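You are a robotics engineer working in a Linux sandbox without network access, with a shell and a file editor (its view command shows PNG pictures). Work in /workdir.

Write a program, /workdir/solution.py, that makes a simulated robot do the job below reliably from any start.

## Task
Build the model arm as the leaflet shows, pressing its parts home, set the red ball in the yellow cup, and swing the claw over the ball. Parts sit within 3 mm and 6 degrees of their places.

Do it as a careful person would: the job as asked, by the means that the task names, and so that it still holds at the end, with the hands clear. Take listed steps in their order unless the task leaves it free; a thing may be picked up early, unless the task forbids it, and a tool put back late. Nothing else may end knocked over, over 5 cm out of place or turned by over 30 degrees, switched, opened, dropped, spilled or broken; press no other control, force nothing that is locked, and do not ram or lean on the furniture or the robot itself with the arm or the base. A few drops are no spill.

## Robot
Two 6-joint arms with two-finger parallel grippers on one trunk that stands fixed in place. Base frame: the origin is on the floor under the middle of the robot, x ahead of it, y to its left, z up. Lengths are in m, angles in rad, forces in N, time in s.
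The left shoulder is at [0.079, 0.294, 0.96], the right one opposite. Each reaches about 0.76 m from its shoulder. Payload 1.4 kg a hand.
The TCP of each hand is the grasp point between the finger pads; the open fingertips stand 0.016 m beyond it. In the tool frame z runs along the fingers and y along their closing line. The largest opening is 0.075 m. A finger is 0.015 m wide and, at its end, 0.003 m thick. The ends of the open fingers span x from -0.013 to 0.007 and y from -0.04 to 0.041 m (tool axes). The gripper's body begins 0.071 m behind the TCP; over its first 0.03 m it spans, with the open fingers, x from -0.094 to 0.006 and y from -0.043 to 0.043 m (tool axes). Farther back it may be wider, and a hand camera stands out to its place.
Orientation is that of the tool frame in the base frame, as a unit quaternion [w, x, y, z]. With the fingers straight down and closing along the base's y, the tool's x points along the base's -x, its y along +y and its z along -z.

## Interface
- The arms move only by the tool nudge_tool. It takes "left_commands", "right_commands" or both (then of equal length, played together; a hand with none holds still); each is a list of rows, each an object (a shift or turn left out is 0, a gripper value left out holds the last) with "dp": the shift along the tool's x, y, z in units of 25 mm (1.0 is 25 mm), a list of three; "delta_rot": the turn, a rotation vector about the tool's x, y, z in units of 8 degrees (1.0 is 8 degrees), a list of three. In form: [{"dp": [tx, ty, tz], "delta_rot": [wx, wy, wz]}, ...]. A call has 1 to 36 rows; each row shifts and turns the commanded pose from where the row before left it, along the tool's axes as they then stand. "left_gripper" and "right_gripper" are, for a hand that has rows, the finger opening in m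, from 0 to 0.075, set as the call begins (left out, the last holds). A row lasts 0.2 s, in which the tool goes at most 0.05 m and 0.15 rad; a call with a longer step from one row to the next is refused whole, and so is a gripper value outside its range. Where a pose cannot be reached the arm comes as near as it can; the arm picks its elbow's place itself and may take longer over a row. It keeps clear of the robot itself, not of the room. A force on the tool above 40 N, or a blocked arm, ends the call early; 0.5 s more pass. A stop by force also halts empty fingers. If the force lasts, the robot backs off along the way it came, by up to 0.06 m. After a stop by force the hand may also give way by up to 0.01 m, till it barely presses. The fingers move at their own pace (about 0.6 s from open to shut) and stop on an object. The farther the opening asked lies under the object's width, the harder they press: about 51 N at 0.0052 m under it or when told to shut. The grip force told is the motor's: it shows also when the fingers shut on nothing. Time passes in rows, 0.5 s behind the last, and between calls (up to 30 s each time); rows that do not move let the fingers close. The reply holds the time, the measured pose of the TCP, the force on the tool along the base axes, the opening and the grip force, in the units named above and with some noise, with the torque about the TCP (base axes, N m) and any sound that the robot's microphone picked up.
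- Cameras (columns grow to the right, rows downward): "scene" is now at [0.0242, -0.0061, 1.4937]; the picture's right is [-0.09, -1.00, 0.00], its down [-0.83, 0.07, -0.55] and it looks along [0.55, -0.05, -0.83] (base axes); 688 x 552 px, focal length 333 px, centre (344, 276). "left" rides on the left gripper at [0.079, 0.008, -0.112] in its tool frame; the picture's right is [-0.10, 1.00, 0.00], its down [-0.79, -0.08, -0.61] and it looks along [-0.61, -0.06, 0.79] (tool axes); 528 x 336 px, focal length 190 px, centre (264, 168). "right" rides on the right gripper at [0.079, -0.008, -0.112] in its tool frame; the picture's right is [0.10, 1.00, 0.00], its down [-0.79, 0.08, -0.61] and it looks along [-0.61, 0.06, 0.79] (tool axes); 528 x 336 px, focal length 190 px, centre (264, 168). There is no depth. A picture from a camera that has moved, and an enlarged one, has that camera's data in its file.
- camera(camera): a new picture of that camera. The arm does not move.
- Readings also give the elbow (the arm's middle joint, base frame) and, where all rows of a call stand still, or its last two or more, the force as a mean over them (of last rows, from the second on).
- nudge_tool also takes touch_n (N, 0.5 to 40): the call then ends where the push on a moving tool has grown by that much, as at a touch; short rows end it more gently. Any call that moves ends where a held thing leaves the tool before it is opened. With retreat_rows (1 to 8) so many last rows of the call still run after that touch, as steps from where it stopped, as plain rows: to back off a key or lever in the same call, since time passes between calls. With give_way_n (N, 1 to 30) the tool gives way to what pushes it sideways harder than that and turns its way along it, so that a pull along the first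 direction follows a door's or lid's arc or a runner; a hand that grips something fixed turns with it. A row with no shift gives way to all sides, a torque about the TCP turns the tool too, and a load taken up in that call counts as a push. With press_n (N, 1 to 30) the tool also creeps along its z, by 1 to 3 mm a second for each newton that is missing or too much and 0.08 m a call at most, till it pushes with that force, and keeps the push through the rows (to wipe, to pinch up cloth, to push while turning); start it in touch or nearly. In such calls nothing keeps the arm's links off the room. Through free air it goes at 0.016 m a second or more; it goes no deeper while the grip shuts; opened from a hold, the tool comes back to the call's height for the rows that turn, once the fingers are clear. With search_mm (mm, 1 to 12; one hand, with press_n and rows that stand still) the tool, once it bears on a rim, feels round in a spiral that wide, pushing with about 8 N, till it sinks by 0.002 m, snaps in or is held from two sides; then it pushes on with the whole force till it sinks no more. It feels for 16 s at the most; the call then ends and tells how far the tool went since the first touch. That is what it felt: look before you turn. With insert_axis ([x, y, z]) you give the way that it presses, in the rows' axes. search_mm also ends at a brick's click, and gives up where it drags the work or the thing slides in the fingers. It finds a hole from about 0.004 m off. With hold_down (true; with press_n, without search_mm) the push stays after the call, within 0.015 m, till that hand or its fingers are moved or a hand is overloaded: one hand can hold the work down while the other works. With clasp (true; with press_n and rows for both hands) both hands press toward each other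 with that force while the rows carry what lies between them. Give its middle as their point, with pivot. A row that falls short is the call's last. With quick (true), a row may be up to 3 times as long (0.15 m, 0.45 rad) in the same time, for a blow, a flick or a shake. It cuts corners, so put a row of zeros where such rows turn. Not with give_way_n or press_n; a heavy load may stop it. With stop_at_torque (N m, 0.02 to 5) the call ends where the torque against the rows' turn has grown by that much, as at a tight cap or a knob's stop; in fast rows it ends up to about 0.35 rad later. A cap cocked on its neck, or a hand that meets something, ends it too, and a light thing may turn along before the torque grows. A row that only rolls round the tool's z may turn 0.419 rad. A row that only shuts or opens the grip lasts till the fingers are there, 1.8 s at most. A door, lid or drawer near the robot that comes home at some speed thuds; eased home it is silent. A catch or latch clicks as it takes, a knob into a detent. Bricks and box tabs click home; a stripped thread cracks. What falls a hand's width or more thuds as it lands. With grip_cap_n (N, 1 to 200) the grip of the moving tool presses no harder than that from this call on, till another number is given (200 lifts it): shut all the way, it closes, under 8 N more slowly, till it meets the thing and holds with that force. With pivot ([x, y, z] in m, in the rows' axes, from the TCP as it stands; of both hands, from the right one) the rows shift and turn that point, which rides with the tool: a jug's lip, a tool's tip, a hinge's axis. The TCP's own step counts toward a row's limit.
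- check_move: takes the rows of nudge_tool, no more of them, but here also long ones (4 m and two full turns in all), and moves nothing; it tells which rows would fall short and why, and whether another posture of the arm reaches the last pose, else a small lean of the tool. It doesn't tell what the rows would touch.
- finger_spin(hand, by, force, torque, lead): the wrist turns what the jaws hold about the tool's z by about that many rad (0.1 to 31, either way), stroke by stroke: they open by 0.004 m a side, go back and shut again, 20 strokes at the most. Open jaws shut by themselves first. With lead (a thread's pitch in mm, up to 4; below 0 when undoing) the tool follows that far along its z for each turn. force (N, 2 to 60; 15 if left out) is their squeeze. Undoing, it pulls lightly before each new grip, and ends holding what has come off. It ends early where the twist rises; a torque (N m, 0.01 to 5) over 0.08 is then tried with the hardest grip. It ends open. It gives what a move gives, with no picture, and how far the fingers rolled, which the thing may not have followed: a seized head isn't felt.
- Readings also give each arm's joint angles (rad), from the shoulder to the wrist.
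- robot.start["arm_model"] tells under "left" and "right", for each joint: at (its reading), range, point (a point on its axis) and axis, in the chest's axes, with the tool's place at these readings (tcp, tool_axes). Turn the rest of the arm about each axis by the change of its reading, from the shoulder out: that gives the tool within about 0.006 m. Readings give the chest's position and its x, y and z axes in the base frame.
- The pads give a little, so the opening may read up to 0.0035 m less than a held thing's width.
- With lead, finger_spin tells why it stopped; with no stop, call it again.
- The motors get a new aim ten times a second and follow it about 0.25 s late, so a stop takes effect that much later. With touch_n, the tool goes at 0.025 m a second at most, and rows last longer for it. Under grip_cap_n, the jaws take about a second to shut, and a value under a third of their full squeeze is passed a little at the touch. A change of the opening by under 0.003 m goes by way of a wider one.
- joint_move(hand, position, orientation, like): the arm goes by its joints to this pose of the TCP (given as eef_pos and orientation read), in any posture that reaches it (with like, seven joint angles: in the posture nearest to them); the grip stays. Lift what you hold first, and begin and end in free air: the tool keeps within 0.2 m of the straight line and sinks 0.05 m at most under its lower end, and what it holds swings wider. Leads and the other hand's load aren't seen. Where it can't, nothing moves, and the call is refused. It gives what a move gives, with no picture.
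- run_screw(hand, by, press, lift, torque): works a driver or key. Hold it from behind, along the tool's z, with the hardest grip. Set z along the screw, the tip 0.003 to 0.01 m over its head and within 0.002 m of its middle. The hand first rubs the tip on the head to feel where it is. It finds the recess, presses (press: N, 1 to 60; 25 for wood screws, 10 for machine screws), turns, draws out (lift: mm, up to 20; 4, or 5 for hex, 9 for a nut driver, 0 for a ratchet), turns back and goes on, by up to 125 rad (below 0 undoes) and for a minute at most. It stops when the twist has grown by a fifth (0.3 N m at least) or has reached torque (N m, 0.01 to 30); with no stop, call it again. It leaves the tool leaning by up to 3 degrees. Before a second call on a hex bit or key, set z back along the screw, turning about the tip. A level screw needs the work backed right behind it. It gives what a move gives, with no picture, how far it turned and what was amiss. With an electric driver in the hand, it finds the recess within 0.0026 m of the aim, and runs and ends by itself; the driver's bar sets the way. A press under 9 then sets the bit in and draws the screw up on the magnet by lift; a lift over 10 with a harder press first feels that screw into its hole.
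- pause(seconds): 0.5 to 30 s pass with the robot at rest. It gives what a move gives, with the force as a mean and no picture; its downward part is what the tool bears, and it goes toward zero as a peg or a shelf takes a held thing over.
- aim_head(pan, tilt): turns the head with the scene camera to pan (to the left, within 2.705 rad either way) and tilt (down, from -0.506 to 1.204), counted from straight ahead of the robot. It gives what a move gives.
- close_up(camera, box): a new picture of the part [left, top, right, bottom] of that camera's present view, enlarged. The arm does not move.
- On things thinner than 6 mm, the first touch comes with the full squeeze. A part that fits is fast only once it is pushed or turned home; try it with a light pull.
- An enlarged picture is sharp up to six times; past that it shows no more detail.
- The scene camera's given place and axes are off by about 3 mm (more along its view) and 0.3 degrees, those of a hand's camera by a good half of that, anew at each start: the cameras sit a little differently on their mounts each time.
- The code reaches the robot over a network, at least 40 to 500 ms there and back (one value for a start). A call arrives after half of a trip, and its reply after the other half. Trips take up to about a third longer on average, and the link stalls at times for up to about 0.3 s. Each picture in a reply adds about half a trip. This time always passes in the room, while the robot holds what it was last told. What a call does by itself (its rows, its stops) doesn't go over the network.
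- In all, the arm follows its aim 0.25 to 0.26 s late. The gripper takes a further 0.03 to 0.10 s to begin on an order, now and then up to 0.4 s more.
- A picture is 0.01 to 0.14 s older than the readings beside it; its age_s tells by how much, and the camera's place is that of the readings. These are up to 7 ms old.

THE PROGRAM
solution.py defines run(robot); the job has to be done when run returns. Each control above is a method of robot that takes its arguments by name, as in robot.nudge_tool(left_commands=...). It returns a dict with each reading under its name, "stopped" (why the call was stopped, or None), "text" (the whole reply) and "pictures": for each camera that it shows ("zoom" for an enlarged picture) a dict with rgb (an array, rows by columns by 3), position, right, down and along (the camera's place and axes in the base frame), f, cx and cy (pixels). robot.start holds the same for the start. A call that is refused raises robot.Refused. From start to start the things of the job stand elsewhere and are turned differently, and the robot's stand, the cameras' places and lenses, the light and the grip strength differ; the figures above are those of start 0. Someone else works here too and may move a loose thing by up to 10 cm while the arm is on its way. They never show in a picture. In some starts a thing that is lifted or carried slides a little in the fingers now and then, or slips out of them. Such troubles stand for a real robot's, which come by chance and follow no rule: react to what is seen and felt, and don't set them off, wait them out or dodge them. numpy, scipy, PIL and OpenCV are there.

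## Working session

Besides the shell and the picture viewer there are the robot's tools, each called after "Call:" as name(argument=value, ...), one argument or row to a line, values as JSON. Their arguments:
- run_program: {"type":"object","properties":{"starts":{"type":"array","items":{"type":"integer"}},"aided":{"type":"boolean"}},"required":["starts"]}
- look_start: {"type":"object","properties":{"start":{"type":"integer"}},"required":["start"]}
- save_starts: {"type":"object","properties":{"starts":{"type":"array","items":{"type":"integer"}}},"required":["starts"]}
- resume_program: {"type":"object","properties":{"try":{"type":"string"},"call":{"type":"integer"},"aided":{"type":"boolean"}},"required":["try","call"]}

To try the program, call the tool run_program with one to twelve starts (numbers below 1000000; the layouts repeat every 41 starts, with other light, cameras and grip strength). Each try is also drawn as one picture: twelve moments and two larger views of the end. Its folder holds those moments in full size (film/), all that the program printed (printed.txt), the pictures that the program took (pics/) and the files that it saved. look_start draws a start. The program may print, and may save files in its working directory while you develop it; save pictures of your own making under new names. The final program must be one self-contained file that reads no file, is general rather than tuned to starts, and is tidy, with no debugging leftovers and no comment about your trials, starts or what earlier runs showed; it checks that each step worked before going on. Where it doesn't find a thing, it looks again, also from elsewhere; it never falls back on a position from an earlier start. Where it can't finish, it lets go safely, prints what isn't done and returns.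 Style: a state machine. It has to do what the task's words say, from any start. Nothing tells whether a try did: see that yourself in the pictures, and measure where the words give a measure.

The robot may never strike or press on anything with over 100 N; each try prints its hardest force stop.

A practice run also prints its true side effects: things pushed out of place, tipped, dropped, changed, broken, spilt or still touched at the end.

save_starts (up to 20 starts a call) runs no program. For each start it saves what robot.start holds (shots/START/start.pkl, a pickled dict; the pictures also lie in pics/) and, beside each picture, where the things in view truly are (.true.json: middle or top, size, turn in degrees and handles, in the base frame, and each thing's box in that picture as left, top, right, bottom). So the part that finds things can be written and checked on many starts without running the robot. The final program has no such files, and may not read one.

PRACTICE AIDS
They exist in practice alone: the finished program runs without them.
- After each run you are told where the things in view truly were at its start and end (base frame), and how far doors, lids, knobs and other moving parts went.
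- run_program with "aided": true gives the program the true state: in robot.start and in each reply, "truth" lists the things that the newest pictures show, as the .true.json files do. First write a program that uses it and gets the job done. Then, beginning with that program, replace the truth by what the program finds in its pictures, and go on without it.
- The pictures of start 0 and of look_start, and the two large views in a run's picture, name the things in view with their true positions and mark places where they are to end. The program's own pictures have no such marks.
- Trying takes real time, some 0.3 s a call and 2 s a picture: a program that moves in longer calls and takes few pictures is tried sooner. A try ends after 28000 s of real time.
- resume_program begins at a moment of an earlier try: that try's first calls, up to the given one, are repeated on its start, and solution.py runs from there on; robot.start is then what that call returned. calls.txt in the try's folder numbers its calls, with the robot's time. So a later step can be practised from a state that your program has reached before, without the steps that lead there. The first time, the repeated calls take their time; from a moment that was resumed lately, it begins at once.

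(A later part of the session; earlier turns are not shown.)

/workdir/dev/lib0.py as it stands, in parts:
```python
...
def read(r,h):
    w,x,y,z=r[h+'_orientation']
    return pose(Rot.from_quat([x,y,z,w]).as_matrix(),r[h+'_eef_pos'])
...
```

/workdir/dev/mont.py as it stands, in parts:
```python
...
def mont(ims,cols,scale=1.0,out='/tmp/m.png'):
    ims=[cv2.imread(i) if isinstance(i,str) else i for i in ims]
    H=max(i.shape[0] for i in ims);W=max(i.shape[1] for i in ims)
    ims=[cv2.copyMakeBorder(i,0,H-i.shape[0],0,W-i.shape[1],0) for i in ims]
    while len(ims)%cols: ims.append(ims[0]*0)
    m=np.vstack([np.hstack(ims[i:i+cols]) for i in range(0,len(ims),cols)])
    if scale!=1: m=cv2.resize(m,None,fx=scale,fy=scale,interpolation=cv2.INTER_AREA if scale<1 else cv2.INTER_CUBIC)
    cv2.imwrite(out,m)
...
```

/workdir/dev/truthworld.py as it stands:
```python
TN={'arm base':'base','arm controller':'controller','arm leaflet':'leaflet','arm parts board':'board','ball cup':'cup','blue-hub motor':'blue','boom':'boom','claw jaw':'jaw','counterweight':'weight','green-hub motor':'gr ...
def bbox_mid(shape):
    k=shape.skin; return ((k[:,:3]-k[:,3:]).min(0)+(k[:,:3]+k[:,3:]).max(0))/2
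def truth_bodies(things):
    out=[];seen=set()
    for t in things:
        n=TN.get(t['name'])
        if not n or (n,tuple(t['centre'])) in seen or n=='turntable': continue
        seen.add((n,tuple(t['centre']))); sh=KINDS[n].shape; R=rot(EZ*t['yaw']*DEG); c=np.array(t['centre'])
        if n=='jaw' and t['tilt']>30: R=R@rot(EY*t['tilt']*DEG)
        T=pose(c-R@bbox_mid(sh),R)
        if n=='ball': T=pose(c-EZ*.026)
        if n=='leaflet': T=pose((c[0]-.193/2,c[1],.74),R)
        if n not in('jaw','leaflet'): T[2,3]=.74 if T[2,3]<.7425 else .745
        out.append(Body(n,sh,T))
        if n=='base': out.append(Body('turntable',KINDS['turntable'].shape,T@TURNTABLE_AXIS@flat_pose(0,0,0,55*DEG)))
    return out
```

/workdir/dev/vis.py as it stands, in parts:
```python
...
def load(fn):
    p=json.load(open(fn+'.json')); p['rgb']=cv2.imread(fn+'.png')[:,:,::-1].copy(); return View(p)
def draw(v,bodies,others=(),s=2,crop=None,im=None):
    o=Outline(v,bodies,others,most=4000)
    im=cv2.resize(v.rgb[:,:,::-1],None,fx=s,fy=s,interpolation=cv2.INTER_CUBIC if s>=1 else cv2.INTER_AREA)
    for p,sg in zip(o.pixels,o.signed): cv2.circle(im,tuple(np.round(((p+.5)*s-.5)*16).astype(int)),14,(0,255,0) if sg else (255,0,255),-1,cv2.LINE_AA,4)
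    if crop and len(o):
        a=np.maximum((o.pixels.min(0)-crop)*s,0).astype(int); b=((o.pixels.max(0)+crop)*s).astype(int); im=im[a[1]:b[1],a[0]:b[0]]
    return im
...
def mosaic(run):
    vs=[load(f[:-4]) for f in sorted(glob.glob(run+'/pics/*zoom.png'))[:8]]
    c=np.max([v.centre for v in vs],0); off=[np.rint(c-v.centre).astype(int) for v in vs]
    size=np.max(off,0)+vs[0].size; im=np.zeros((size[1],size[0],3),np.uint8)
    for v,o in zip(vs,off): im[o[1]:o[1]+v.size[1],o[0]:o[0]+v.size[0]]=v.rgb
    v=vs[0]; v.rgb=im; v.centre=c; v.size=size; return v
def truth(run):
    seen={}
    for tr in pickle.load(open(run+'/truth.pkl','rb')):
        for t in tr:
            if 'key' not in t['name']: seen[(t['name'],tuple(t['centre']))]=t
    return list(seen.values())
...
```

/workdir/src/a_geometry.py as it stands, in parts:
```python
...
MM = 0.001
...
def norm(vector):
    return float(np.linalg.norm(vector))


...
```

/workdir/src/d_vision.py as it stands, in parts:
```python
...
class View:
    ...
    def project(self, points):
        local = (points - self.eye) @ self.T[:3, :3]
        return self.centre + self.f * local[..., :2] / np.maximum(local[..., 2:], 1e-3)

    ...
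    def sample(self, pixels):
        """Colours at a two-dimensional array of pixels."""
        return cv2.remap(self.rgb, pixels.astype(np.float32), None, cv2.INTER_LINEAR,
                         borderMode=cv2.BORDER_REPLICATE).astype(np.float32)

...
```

View /workdir/start0/pics/000_scene.png

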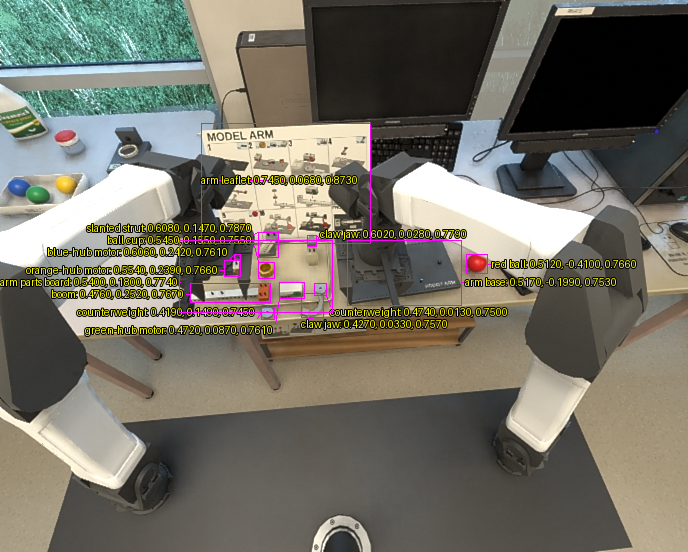

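```bash
cd /workdir; ls runs runs/009_start1 runs/009_start1/pics; cat dev/ba2.py dev/cad.py dev/mont.py; python3 - <<'P'
exec(open('dev/vis.py').read())
for t in truth('runs/009_start1'): print(t)
P
cat tab2.py; ls runs/008_start0/pics | head -50
```

```text
runs:
002_start1
003_start0
004_start0
004_start1
005_start0
005_start1
006_start0
007_start0
007_start3
008_start0
009_start1
009_start10
009_start14
009_start15
009_start16
009_start2
009_start3
009_start4
009_start5
009_start6
009_start8
009_start9
010_start0
011_start0
012_start3
013_start3
014_start12
014_start3
015_start16
015_start3

runs/009_start1:
calls.txt
film
film.png
pics
printed.txt
solution.py
truth.pkl

runs/009_start1/pics:
000_left.json
000_left.png
000_right.json
000_right.png
000_scene.json
000_scene.png
004_scene.json
004_scene.png
005_zoom.json
005_zoom.png
006_zoom.json
006_zoom.png
007_zoom.json
007_zoom.png
008_zoom.json
008_zoom.png
009_zoom.json
009_zoom.png
010_zoom.json
010_zoom.png
011_zoom.json
011_zoom.png
012_zoom.json
012_zoom.png
exec(open('dev/vis.py').read())
import scipy.sparse as sp
V,W=pickle.load(open(sys.argv[1] if len(sys.argv)>1 else '/tmp/ba.pkl','rb'))
pref={'blue':'m','green':'m','orange':'m','controller':'c','strut':'s','boom':'b','cup':'u','weight':'w','jaw':'j','base':'at','stand':'db'}
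fixed={'m_gx','s_f0','s_t1','b_top','a_z','j_y0','b_h0','m_gr','d_ox','d_oy','d_rim','d_w'}
keys=[k for k in P if k not in fixed]; P0=dict(P); nk=len(keys)
T0=[b.T.copy() for b in W]; C0=[v.T.copy() for v in V]
N=nk+6*len(W)+6*len(V)
for it,reach in enumerate([10,8,6,4,4,3,3,3]):
    S={n:build(n,P) for n in pref}
    D={(n,k):build(n,{**P,k:P[k]+1e-3}) for n in pref for k in keys if k[0] in pref[n]}
    for b in W: b.shape=S[b.name]
    H=np.zeros((N,N));g=np.zeros(N);tot=0;good=0;ss=0
    for vi,v in enumerate(V):
        o=Outline(v,W,[],most=3000); off,st=o.candidates(v,reach)
        bel=st*np.exp(-.5*(off/max(reach/2.5,1))**2); bel*=(o.weight/(bel.sum(1)+.2))[:,None]
        J=np.zeros((len(o),N)); J[:,nk+6*len(W)+6*vi:][:,:6]=-o.jacobian(v,v.eye)
        for bi,b in enumerate(W):
            m=o.body==bi
            if not m.any(): continue
            Jb=o.jacobian(v,b.T[:3,3])[m]; J[m,nk+6*bi:nk+6*bi+6]=Jb
            eye=apply(inverse(b.T),v.eye); p0=b.shape.contour(eye)[1]
            for ki,k in enumerate(keys):
                if (b.name,k) in D:
                    p1=D[b.name,k].contour(eye)[1]
                    if len(p1)==len(p0):
                        d=((p1-p0)[o.row[m]]@b.T[:3,:3].T)/1e-3
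                        if np.abs(d).max()<0.05: J[m,ki]=(Jb[:,:3]*d).sum(1)
        w=bel.sum(1); H+=(J.T*w)@J/2; g+=J.T@(bel*off).sum(1)/2; tot+=o.weight.sum(); good+=w.sum(); ss+=(bel*off**2).sum()
    for ki,k in enumerate(keys): H[ki,ki]+=1/2**2; g[ki]-=(P[k]-P0[k])/2**2
    for bi,b in enumerate(W):
        I=spread((2,2,.1),(.05,.05,2)) if b.name!='jaw' else spread((2,2,2),(2,2,2)); a=slice(nk+6*bi,nk+6*bi+6); H[a,a]+=I; g[a]-=I@gap(T0[bi],b.T)
    for vi,v in enumerate(V):
        I=spread(5,2) if v.hand else spread(4,.3); a=slice(nk+6*len(W)+6*vi,nk+6*len(W)+6*vi+6); H[a,a]+=I; g[a]-=I@gap(C0[vi],v.T)
    x=np.linalg.solve(H,g)
    for ki,k in enumerate(keys): P[k]+=x[ki]
    for bi,b in enumerate(W): b.T=twist(x[nk+6*bi:][:6],b.T[:3,3])@b.T
    for vi,v in enumerate(V): v.T=twist(x[nk+6*len(W)+6*vi:][:6],v.eye)@v.T
    print(it,round(good/tot,3),round(np.sqrt(ss/good),2),end='; ')
sd=np.sqrt(np.diag(np.linalg.inv(H)))
print(); print(' '.join('%s=%.1f%s'%(k,P[k],'?' if sd[i]>.3 else '') for i,k in enumerate(keys)))
json.dump(P,open('dev/cad.json','w'))
for b in W: b.shape=build(b.name,P)
pickle.dump((V,W),open('/tmp/ba.pkl','wb'))
import json,os
P=dict(
 m_gx=30,m_gy=13,m_gz=14,m_gr=1.2,m_wx=29,m_wy=12,m_wz0=12,m_wr=3,m_hx=15,m_hz=16,m_hr=11.5,m_hy=14,m_hd=3,m_x0=-24,m_dx=8,m_z=5.5,m_p0=-10,m_p1=12,
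 c_gz=14,c_wx=23,c_wy=37,c_wz0=12,c_wr=3,c_dx=17.5,c_d0=5,c_d1=30,c_s=4.8,c_sy=-8,c_r0=-22.5,c_r1=-17.5,c_t0=8.8,c_t1=16.5,
 s_f0=-32.5,s_f1=15.5,s_fz=10,s_t0=0.5,s_t1=32.5,s_ty=11,s_tz=68,s_p0=8.5,s_p1=24.5,s_by=8,s_b0=-28,s_b1=-6,s_b2=6,s_b3=28,s_hx=-13,s_hz=17.5,s_dx=5,s_dz=8.1,
 b_x1=81,b_y=10,b_z=14,b_hz=16,b_h0=0,b_pin=-91.5,b_p0=-33,b_p1=-9,b_jx=94,b_jd=6,b_jy=13,b_hx=-96,b_hz2=7,b_top=44,b_pegh=10,
 u_in=15,w_r=14.8,w_h=3.5,
 j_y0=-10,j_y1=10,j_z=16,j_x=6,j_a0=9,j_a1=14,j_a2=9,j_a3=3,j_b0=29,j_b1=6,j_b2=20,j_b3=-2,j_c0=36,j_c1=-22,j_c2=25,j_c3=-22,j_d0=24,j_d1=-51,j_d2=20,j_d3=-49,
 a_z=10,a_dy=74,a_dr=2.2,a_cx=-118,a_cy=24,a_m0=8,a_m1=48,a_my=-50,a_ux=115,a_ur=4.5,a_uh=8,a_pegh=10,
 t_r=34,t_z=20,t_z0=16,t_g=35.5,t_p0=-12,t_p1=20,t_pegh=10,t_a0=22,t_a1=32,t_aw=6,
 d_x=13,d_y=22,d_z=53,d_ox=152,d_oy=36,d_rim=8,d_w=4,
)
if os.path.exists('dev/cad.json'): P.update(json.load(open('dev/cad.json')))
def build(n,P):
    globals().update(P); s=Shape()
    if n in('blue','green','orange'):
        s.box(-m_gx,m_gx,-m_gy,m_gy,0,m_gz,'grey',m_gr); s.box(-m_wx,m_wx,-m_wy,m_wy,m_wz0,32,'white',m_wr)
        s.prism(ring(m_hx,m_hz,m_hr),-m_hy,m_hy,n,0.3,SIDE_VIEW); s.side_marks([(m_hx,m_hz)],m_hy,m_hd,'dot')
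        s.side_marks([(m_x0+i*m_dx,m_z) for i in range(3)],m_gy)
        if n=='orange': s.peg(m_p0,0,32); s.peg(m_p1,0,32)
    if n=='controller':
        s.box(-24,24,-38,38,0,c_gz,'grey',1.2); s.box(-c_wx,c_wx,-c_wy,c_wy,c_wz0,32,'white',c_wr)
        s.mark(rectangle(-c_dx,c_dx,c_d0,c_d1),32,'grey'); s.mark(rectangle(-c_s,c_s,c_sy-c_s,c_sy+c_s),32,'orange'); s.mark(rectangle(-c_s,c_s,c_r0,c_r1),32,'grey')
        s.mark([(c_t0,c_sy-c_s),(c_t1,c_sy),(c_t0,c_sy+c_s)],32,'silver'); s.mark([(-c_t0,c_sy+c_s),(-c_t1,c_sy),(-c_t0,c_sy-c_s)],32,'silver')
    if n=='strut':
        s.box(s_f0,s_f1,-12,12,0,s_fz,'grey',1); s.box(s_t0,s_t1,-s_ty,s_ty,s_tz,75,'silver',1); s.peg(s_p0,0,75); s.peg(s_p1,0,75)
        s.prism([(s_b0,10),(s_b1,10),(s_b3,68),(s_b2,68)],-s_by,s_by,'white',0,SIDE_VIEW); s.side_marks([(s_hx+i*s_dx,s_hz+i*s_dz) for i in range(6)],s_by)
    if n=='boom':
        s.box(-107,b_x1,-b_y,b_y,0,b_z,'white',0.6); s.box(b_x1,107,-22,22,b_h0,b_hz,'orange',0.8)
        s.peg(b_pin,0,b_z,b_top-b_z); s.peg(b_p0,0,b_z,b_pegh); s.peg(b_p1,0,b_z,b_pegh)
        for a in(-1,1):
            for b in(-1,1): s.peg(b_jx+a*b_jd,b*b_jy,b_hz,b_pegh,2.25)
        s.side_marks([(b_hx+10*i,b_hz2) for i in range(18) if i not in(5,6,7)],b_y)
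    if n=='cup':
        s.prism(ring(0,0,20,36),0,20,'yellow',0.5); s.mark(ring(0,0,u_in,36),20,'amber')
    if n=='weight':
        s.prism(ring(0,0,w_r,36),0,11,'steel',0.5); s.mark(ring(0,0,w_h,16),11,'grey')
    if n=='jaw':
        s.box(-12,12,j_y0,j_y1,0,j_z,'silver',0.8); ax=np.array([EY,EZ,EX]).T
        o=[(j_a0,j_a1),(j_b0,j_b1),(j_c0,j_c1),(j_d0,j_d1)]; i=[(j_a2,j_a3),(j_b2,j_b3),(j_c2,j_c3),(j_d2,j_d3)]
        for k in range(3): s.prism([o[k],i[k],i[k+1],o[k+1]],-j_x,j_x,'silver',0,ax)
    if n=='base':
        s.spacing=3; s.box(-150,150,-80,80,0,a_z,'slate',1.5)
        for i in range(29):
            for y in(-a_dy,a_dy): s.mark(ring(-140+10*i,y,a_dr,8),a_z,'black')
        for x,y in((a_cx,a_cy),(a_cx,-a_cy),(a_m0,a_my),(a_m1,a_my)): s.peg(x,y,a_z,a_pegh)
        s.peg(a_ux,0,a_z,a_uh,a_ur)
        s.prism(ring(-45,0,t_g,36),a_z,t_z0,'black'); s.prism(ring(-45,0,t_r,48),t_z0,t_z,'silver',0.6)
        c,d=np.cos(55*DEG),np.sin(55*DEG)
        for p in(t_p0,t_p1): s.peg(-45+c*p,d*p,t_z,t_pegh)
        s.mark([(-45+c*x-d*y,d*x+c*y) for x,y in((t_a0,-t_aw),(t_a1,0),(t_a0,t_aw))],t_z,'orange')
    if n=='stand':
        s.box(-d_x,d_x,-d_y,d_y,0,d_z,'beige',0.6)
        for a in(-1,1):
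            for b in(-1,1): s.peg(a*b_jd,b*b_jy,d_z,b_pegh,2.25)
    return s.done()
import sys,cv2,numpy as np
def mont(ims,cols,scale=1.0,out='/tmp/m.png'):
    ims=[cv2.imread(i) if isinstance(i,str) else i for i in ims]
    H=max(i.shape[0] for i in ims);W=max(i.shape[1] for i in ims)
    ims=[cv2.copyMakeBorder(i,0,H-i.shape[0],0,W-i.shape[1],0) for i in ims]
    while len(ims)%cols: ims.append(ims[0]*0)
    m=np.vstack([np.hstack(ims[i:i+cols]) for i in range(0,len(ims),cols)])
    if scale!=1: m=cv2.resize(m,None,fx=scale,fy=scale,interpolation=cv2.INTER_AREA if scale<1 else cv2.INTER_CUBIC)
    cv2.imwrite(out,m)
if __name__=='__main__': mont(sys.argv[3:],int(sys.argv[1]),float(sys.argv[2]))
{'name': 'arm base', 'centre': [0.522, -0.425, 0.753], 'size': [0.3, 0.16, 0.026], 'yaw': -2.0, 'tilt': 0, 'foot_top_z': [0.74, 0.766]}
{'name': 'counterweight', 'centre': [0.516, -0.082, 0.75], 'size': [0.03, 0.029, 0.011], 'yaw': -72.0, 'tilt': 0, 'foot_top_z': [0.745, 0.756]}
{'name': 'claw jaw', 'centre': [0.42, -0.072, 0.756], 'size': [0.024, 0.046, 0.067], 'yaw': -175.0, 'tilt': 89, 'foot_top_z': [0.739, 0.772]}
{'name': 'counterweight', 'centre': [0.529, -0.214, 0.745], 'size': [0.03, 0.029, 0.011], 'yaw': -162.0, 'tilt': 0, 'foot_top_z': [0.74, 0.751]}
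{'name': 'claw jaw', 'centre': [0.514, -0.292, 0.751], 'size': [0.024, 0.046, 0.067], 'yaw': 6.0, 'tilt': 89, 'foot_top_z': [0.734, 0.767]}
{'name': 'red ball', 'centre': [0.463, -0.566, 0.766], 'size': [0.052, 0.052, 0.052], 'yaw': -107.0, 'tilt': 27, 'foot_top_z': [0.727, 0.805]}
{'name': 'arm controller', 'centre': [0.525, 0.18, 0.761], 'size': [0.048, 0.076, 0.032], 'yaw': -90.0, 'tilt': 0, 'foot_top_z': [0.745, 0.777]}
{'name': 'blue-hub motor', 'centre': [0.562, 0.018, 0.761], 'size': [0.06, 0.028, 0.032], 'yaw': -69.0, 'tilt': 0, 'foot_top_z': [0.745, 0.777]}
{'name': 'ball cup', 'centre': [0.495, 0.005, 0.755], 'size': [0.04, 0.04, 0.02], 'yaw': -90.0, 'tilt': 0, 'foot_top_z': [0.745, 0.765]}
{'name': 'orange-hub motor', 'centre': [0.49, 0.092, 0.766], 'size': [0.06, 0.028, 0.042], 'yaw': -90.0, 'tilt': 0, 'foot_top_z': [0.745, 0.787]}
{'name': 'slanted strut', 'centre': [0.367, 0.069, 0.782], 'size': [0.065, 0.024, 0.085], 'yaw': 89.0, 'tilt': 0, 'foot_top_z': [0.74, 0.825]}
{'name': 'boom', 'centre': [0.426, 0.102, 0.767], 'size': [0.214, 0.044, 0.044], 'yaw': -90.0, 'tilt': 0, 'foot_top_z': [0.745, 0.789]}
{'name': 'green-hub motor', 'centre': [0.43, -0.234, 0.756], 'size': [0.06, 0.028, 0.032], 'yaw': 168.0, 'tilt': 0, 'foot_top_z': [0.74, 0.772]}
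import json,glob,sys,pickle
ab={'arm base':'BASE','arm controller':'ctl','arm leaflet':'leaf','arm parts board':'brd','ball cup':'cup','blue-hub motor':'blu','boom':'boom','claw jaw':'jaw','counterweight':'cw','green-hub motor':'grn','orange-hub motor':'org','red ball':'ball','slanted strut':'str','turntable':'tt'}
for s in map(int,sys.argv[1:]):
    seen={}
    for c in ['scene','left','right']:
        for t in json.load(open(f'shots/{s}/pics/000_{c}.true.json'))['things']:
            seen[(t['name'],tuple(t['centre']))]=t
    o=[]
    for k in sorted(seen):
        t=seen[k]
        if t['name'] not in ab:
            if 'keyboard' not in t['name']: o.append('?'+t['name'])
            continue
        if t['name'] in('arm leaflet','turntable'): 
            if t.get('now'): o.append('TT%s'%t['now'])
            continue
        c=t['centre']
        o.append('%s(%d,%d,%d|%d%s)'%(ab[t['name']],c[0]*1000,c[1]*1000,round(c[2]*1000)-740,t['yaw'],(' t%d'%t['tilt']) if t['tilt'] and t['name']!='red ball' else ''))
    print(s,' '.join(o))
000_left.json
000_left.png
000_right.json
000_right.png
000_scene.json
000_scene.png
004_left.json
004_left.png
005_zoom.json
005_zoom.png
007_left.json
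007_left.png
008_zoom.json
008_zoom.png
011_left.json
011_left.png
012_zoom.json
012_zoom.png
014_left.json
014_left.png
015_zoom.json
015_zoom.png
018_left.json
018_left.png
019_zoom.json
019_zoom.png
021_left.json
021_left.png
022_zoom.json
022_zoom.png
025_left.json
025_left.png
026_zoom.json
026_zoom.png
028_left.json
028_left.png
029_zoom.json
029_zoom.png
031_left.json
031_left.png
033_zoom.json
033_zoom.png
035_left.json
035_left.png
036_zoom.json
036_zoom.png
039_left.json
039_left.png
040_zoom.json
040_zoom.png
```

```bash
cd /workdir; cat > /tmp/a.py <<'P'
exec(open('dev/vis.py').read()); exec(open('dev/truthworld.py').read())
r='runs/009_start'+sys.argv[1]
v=mosaic(r); print(v.size,v.f,v.T)
W=truth_bodies(truth(r)); print([b.name for b in W])
t=[x for x in json.load(open('shots/%s/pics/000_scene.true.json'%sys.argv[1]))['things']]
W+= [b for b in truth_bodies(t) if b.name not in [c.name for c in W]]
im=draw(v,W,s=1)
cv2.imwrite('/tmp/m.png',im[100:1000,300:2200])
P
python3 /tmp/a.py 1
```

```text
[2752 1104] 1697.3 [[-0.04 -0.83  0.56  0.02]
 [-1.    0.03 -0.02 -0.  ]
 [ 0.   -0.56 -0.83  1.49]
 [ 0.    0.    0.    1.  ]]
['base', 'turntable', 'weight', 'jaw', 'weight', 'jaw', 'ball', 'controller', 'blue', 'cup', 'orange', 'strut', 'boom', 'green']
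```

View /tmp/m.png

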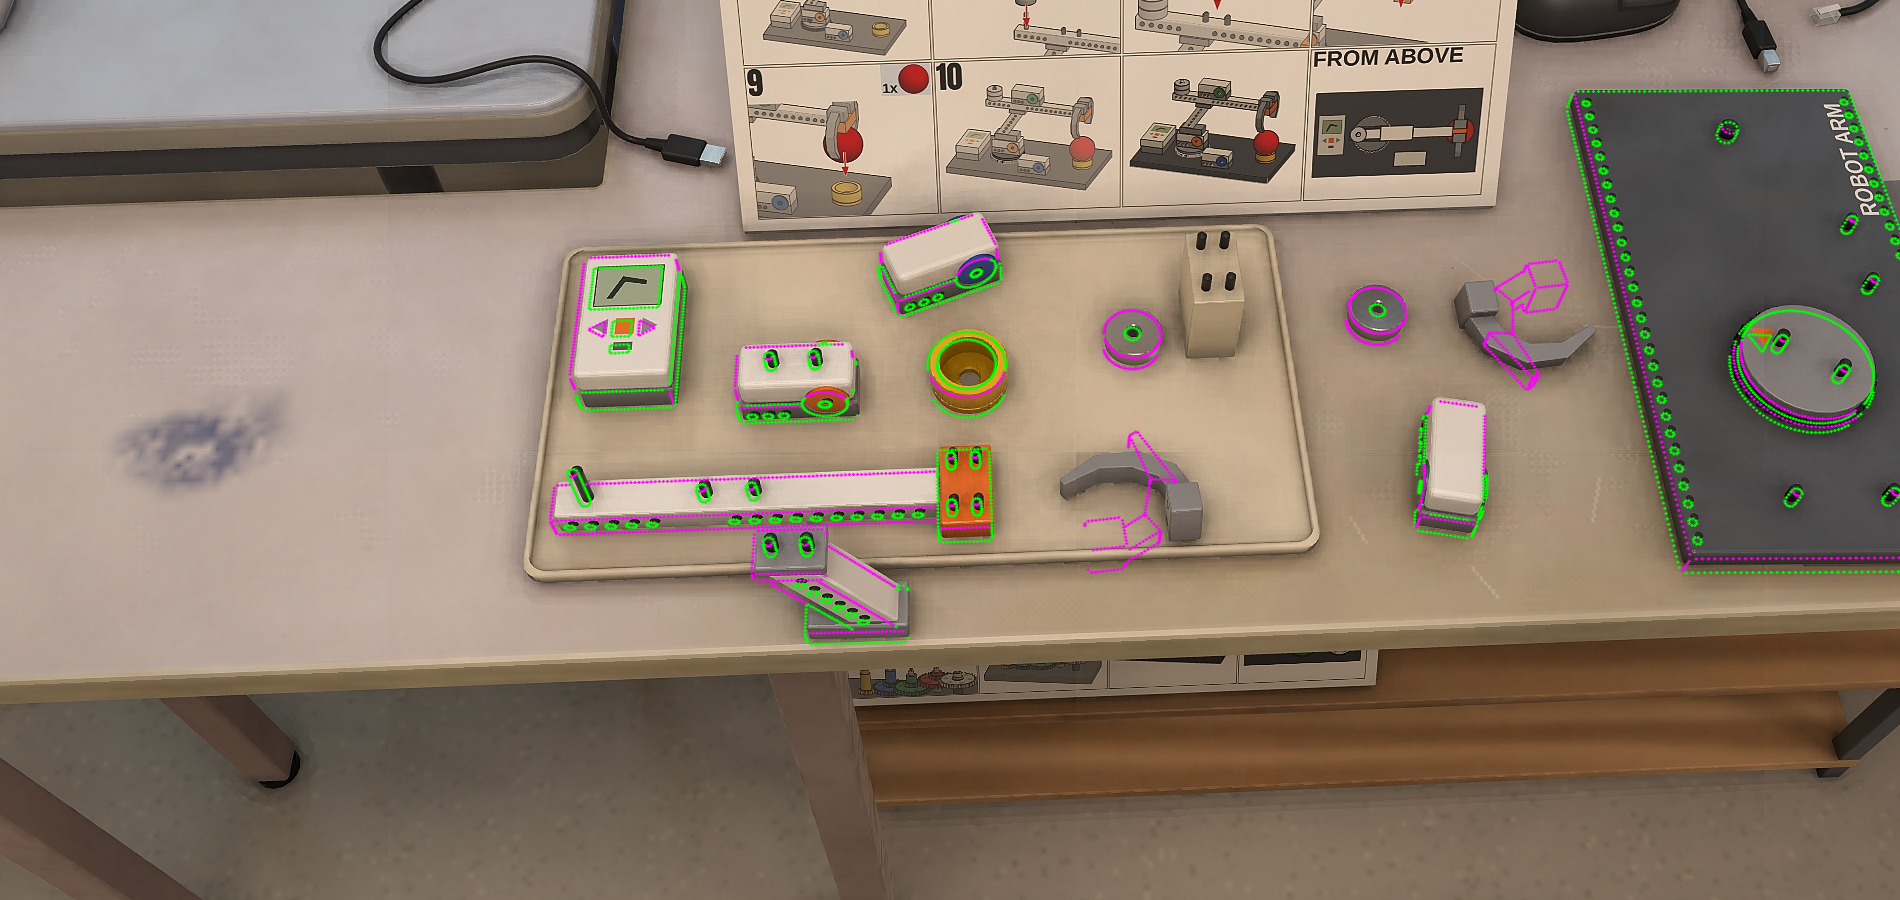

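```bash
cd /workdir; python3 dev/mont.py 5 0.5 $(for i in 0 1 2 3 4 5 6 7 8 9 10 11 12 13 14 15 16 17 18 19; do echo shots/$i/pics/000_scene.png; done); python3 tab2.py 0 1 2 3 4 5 6 7 8 9 10 11 12 13 14 15 16 17 18 19 | sed 's/ /\n/g' | grep -E '^[0-9]+$|jaw|^t[0-9]' | tr '\n' ' ' | sed 's/ \([0-9]\+\) /\n\1 /g'
```

```text
0 jaw(427,33,17|38 t102) jaw(602,28,39|-90 t2)
1 jaw(420,-72,16|-175 t89) jaw(514,-292,11|6 t89)
2 t13) jaw(602,-72,39|-90 t2) jaw(654,-324,11|-170 t89)
3 jaw(439,-21,16|-174 t89) jaw(452,-72,39|-90 t2)
4 jaw(550,-22,39|90 t2) jaw(602,-22,39|-90 t2)
5 jaw(303,-68,8|-6 t76) jaw(561,-317,11|-27 t89)
6 jaw(518,-86,17|-167 t61) jaw(556,-326,11|-121 t89)
7 jaw(414,53,16|-113 t89) jaw(576,-348,11|-6 t89)
8 jaw(390,-27,11|94 t89) jaw(657,-203,11|153 t89)
9 jaw(485,78,16|26 t89) jaw(654,-189,11|162 t89)
10 jaw(499,-178,14|90 t89) jaw(605,-20,16|-110 t89)
11 jaw(326,78,14|0 t89) jaw(575,-233,11|-120 t89) t2)
12 jaw(522,42,16|-147 t89) jaw(695,-199,11|112 t89)
13 jaw(500,78,39|90 t2) jaw(552,78,39|-90 t2)
14 jaw(505,-74,14|90 t91) jaw(597,-292,11|-46 t89)
15 jaw(475,-15,17|-28 t90) jaw(616,-258,11|17 t89)
16 jaw(560,142,17|68 t92) jaw(571,-78,16|180 t89)
17 jaw(488,-23,39|91 t2) jaw(540,-22,39|-89 t2)
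18 jaw(489,-14,16|-78 t89) jaw(550,-22,39|90 t2)
19 jaw(550,28,39|90 t2) jaw(602,28,39|-90 t2) 
```

View /tmp/m.png

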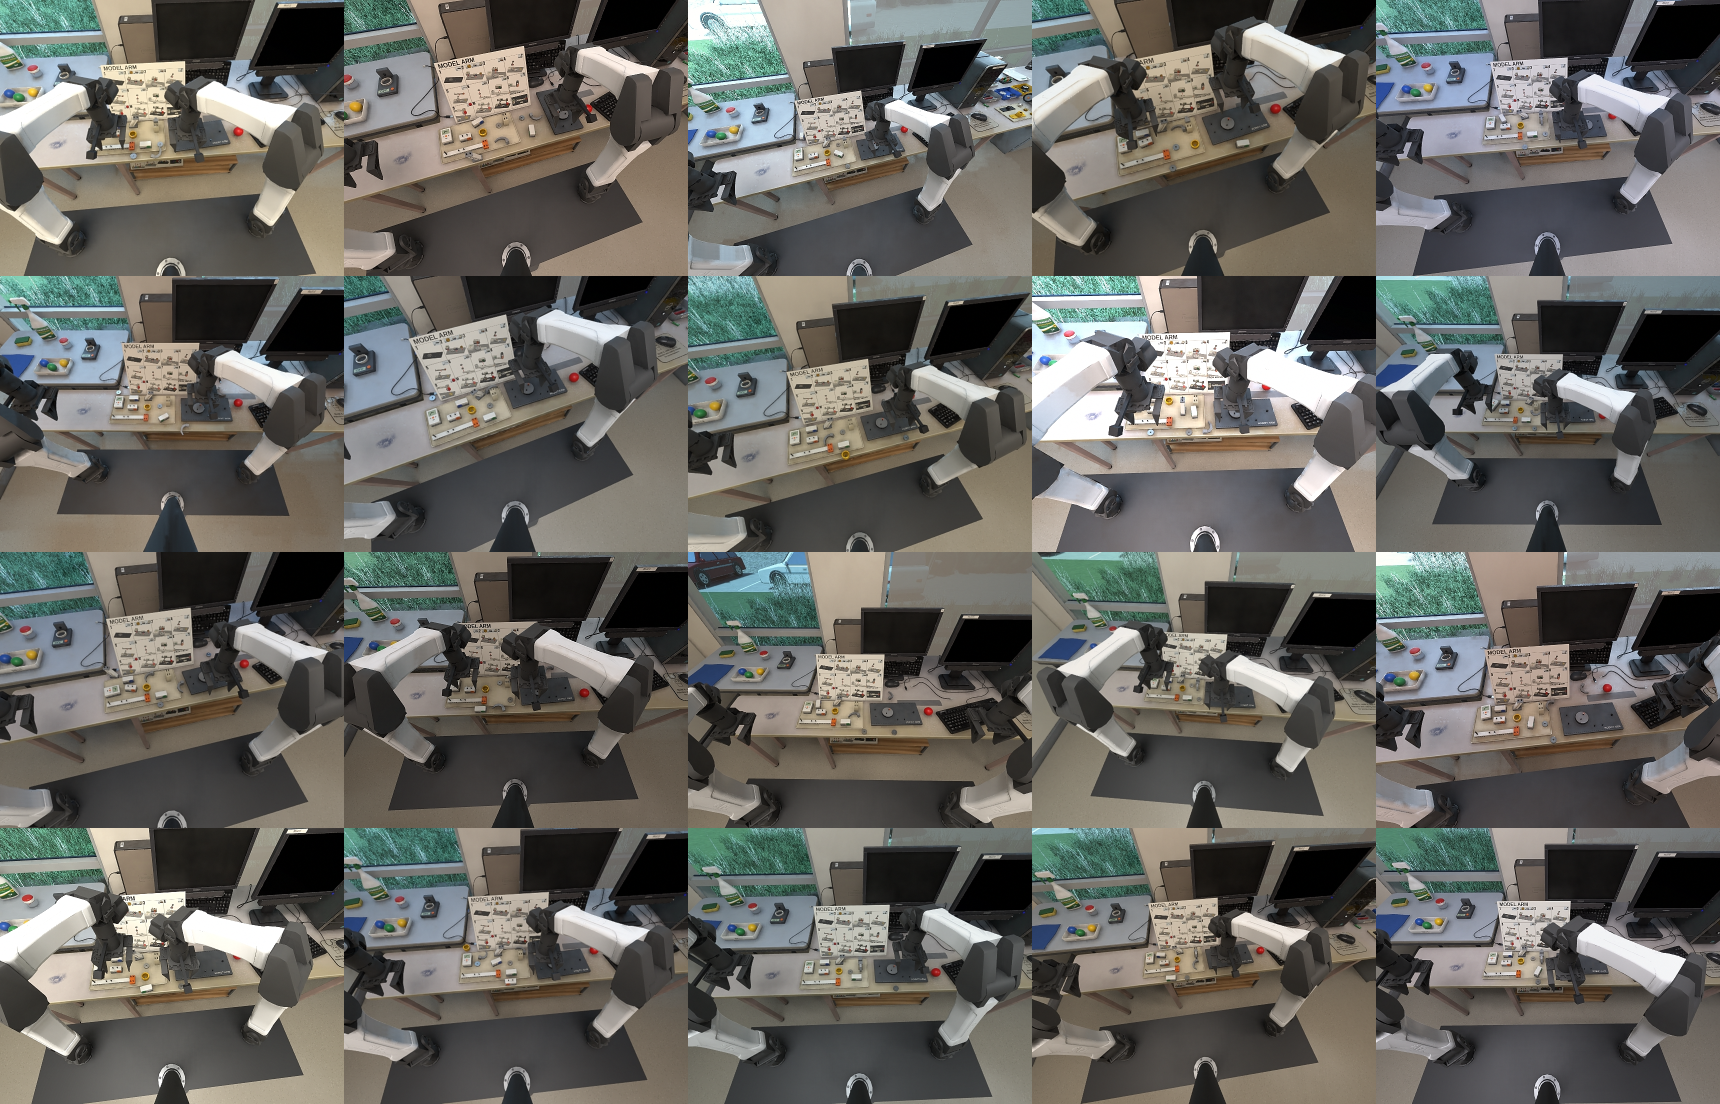

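```bash
cd /workdir; cat > /tmp/a.py <<'P'
exec(open('dev/vis.py').read()); exec(open('dev/truthworld.py').read())
ims=[]
for s in (1,2,3,4,5,6,8,9,10,14,15,16):
    r='runs/009_start%d'%s; v=mosaic(r); print(s,v.f,end='; ')
    for t in truth(r):
        if t['name']=='claw jaw':
            p=v.project(np.array(t['centre'])).astype(int); h=int(.055*v.f/norm(np.array(t['centre'])-v.eye))
            ims.append(cv2.resize(cv2.getRectSubPix(v.rgb,(2*h,2*h),(float(p[0]),float(p[1])))[:,:,::-1],(300,300),interpolation=cv2.INTER_CUBIC))
mont(ims,6)
P
python3 /tmp/a.py
```

```text
1 1697.3; 2 1365.1; 3 1733.1; 4 1479.3; 5 1390.4; 6 1672.9; 8 1705.2; 9 1295.1; 10 1691.9; 14 1608.3; 15 1574.5; 16 1519.6; 
```

View /tmp/m.png

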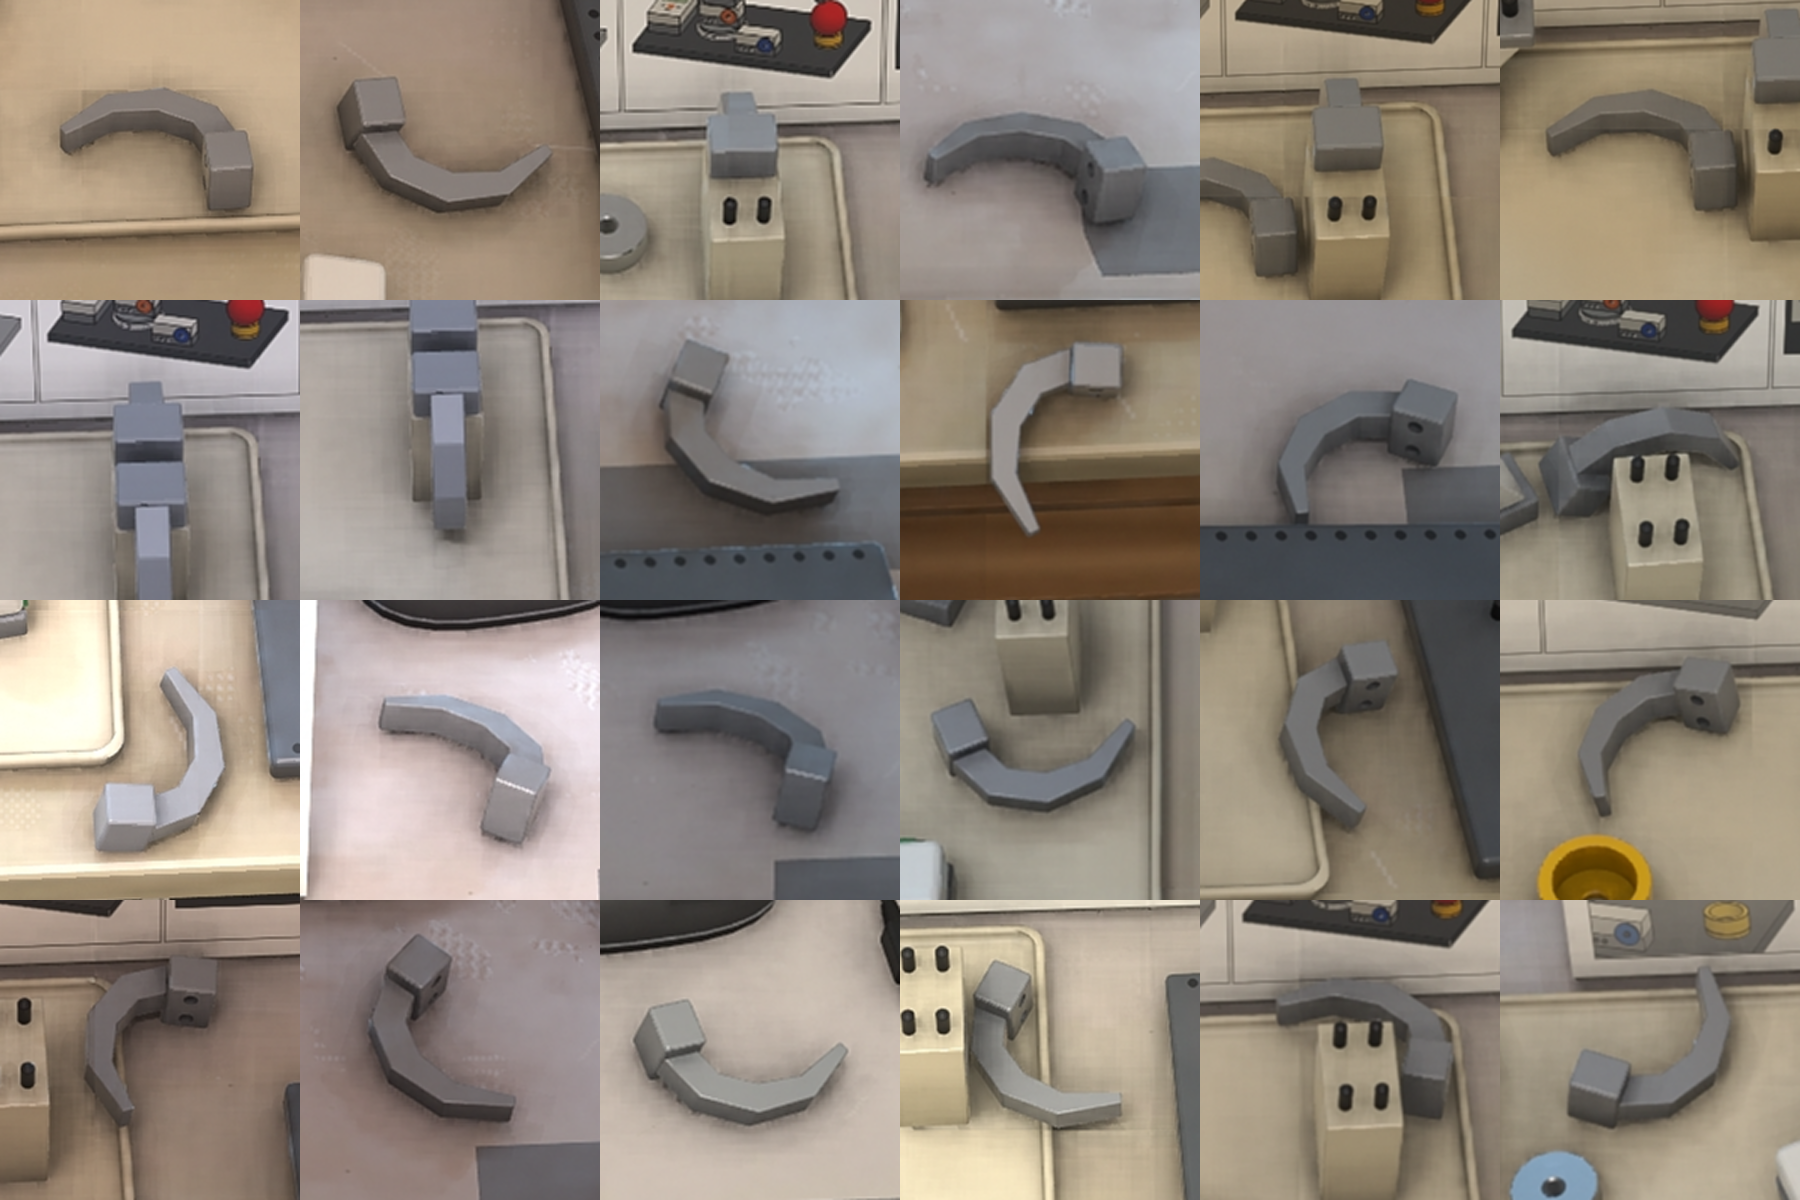

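```bash
cd /workdir; cat > /tmp/a.py <<'P'
exec(open('dev/vis.py').read()); exec(open('dev/truthworld.py').read())
ims=[]
for s,k,z in ((15,0,.758),(15,0,.764),(1,1,.758)):
    r='runs/009_start%d'%s; v=mosaic(r)
    t=[t for t in truth(r) if t['name']=='claw jaw' and abs(t['centre'][2]-.751)<.002][0]; c=t['centre']
    g=np.stack(np.meshgrid(np.arange(600),np.arange(600)),-1)/6-50
    P=np.stack([c[0]-g[...,1]*MM,c[1]-g[...,0]*MM,np.full((600,600),z)],-1)
    im=v.sample(v.project(P))[:,:,::-1].astype(np.uint8).copy()
    for i in range(0,600,60):
        for j in range(0,600,60): cv2.circle(im,(i,j),1,(0,0,255),-1)
    ims.append(im); print(t)
mont(ims,3)
P
python3 /tmp/a.py
```

```text
{'name': 'claw jaw', 'centre': [0.616, -0.258, 0.751], 'size': [0.024, 0.046, 0.067], 'yaw': 17.0, 'tilt': 89, 'foot_top_z': [0.734, 0.767]}
{'name': 'claw jaw', 'centre': [0.616, -0.258, 0.751], 'size': [0.024, 0.046, 0.067], 'yaw': 17.0, 'tilt': 89, 'foot_top_z': [0.734, 0.767]}
{'name': 'claw jaw', 'centre': [0.514, -0.292, 0.751], 'size': [0.024, 0.046, 0.067], 'yaw': 6.0, 'tilt': 89, 'foot_top_z': [0.734, 0.767]}
```

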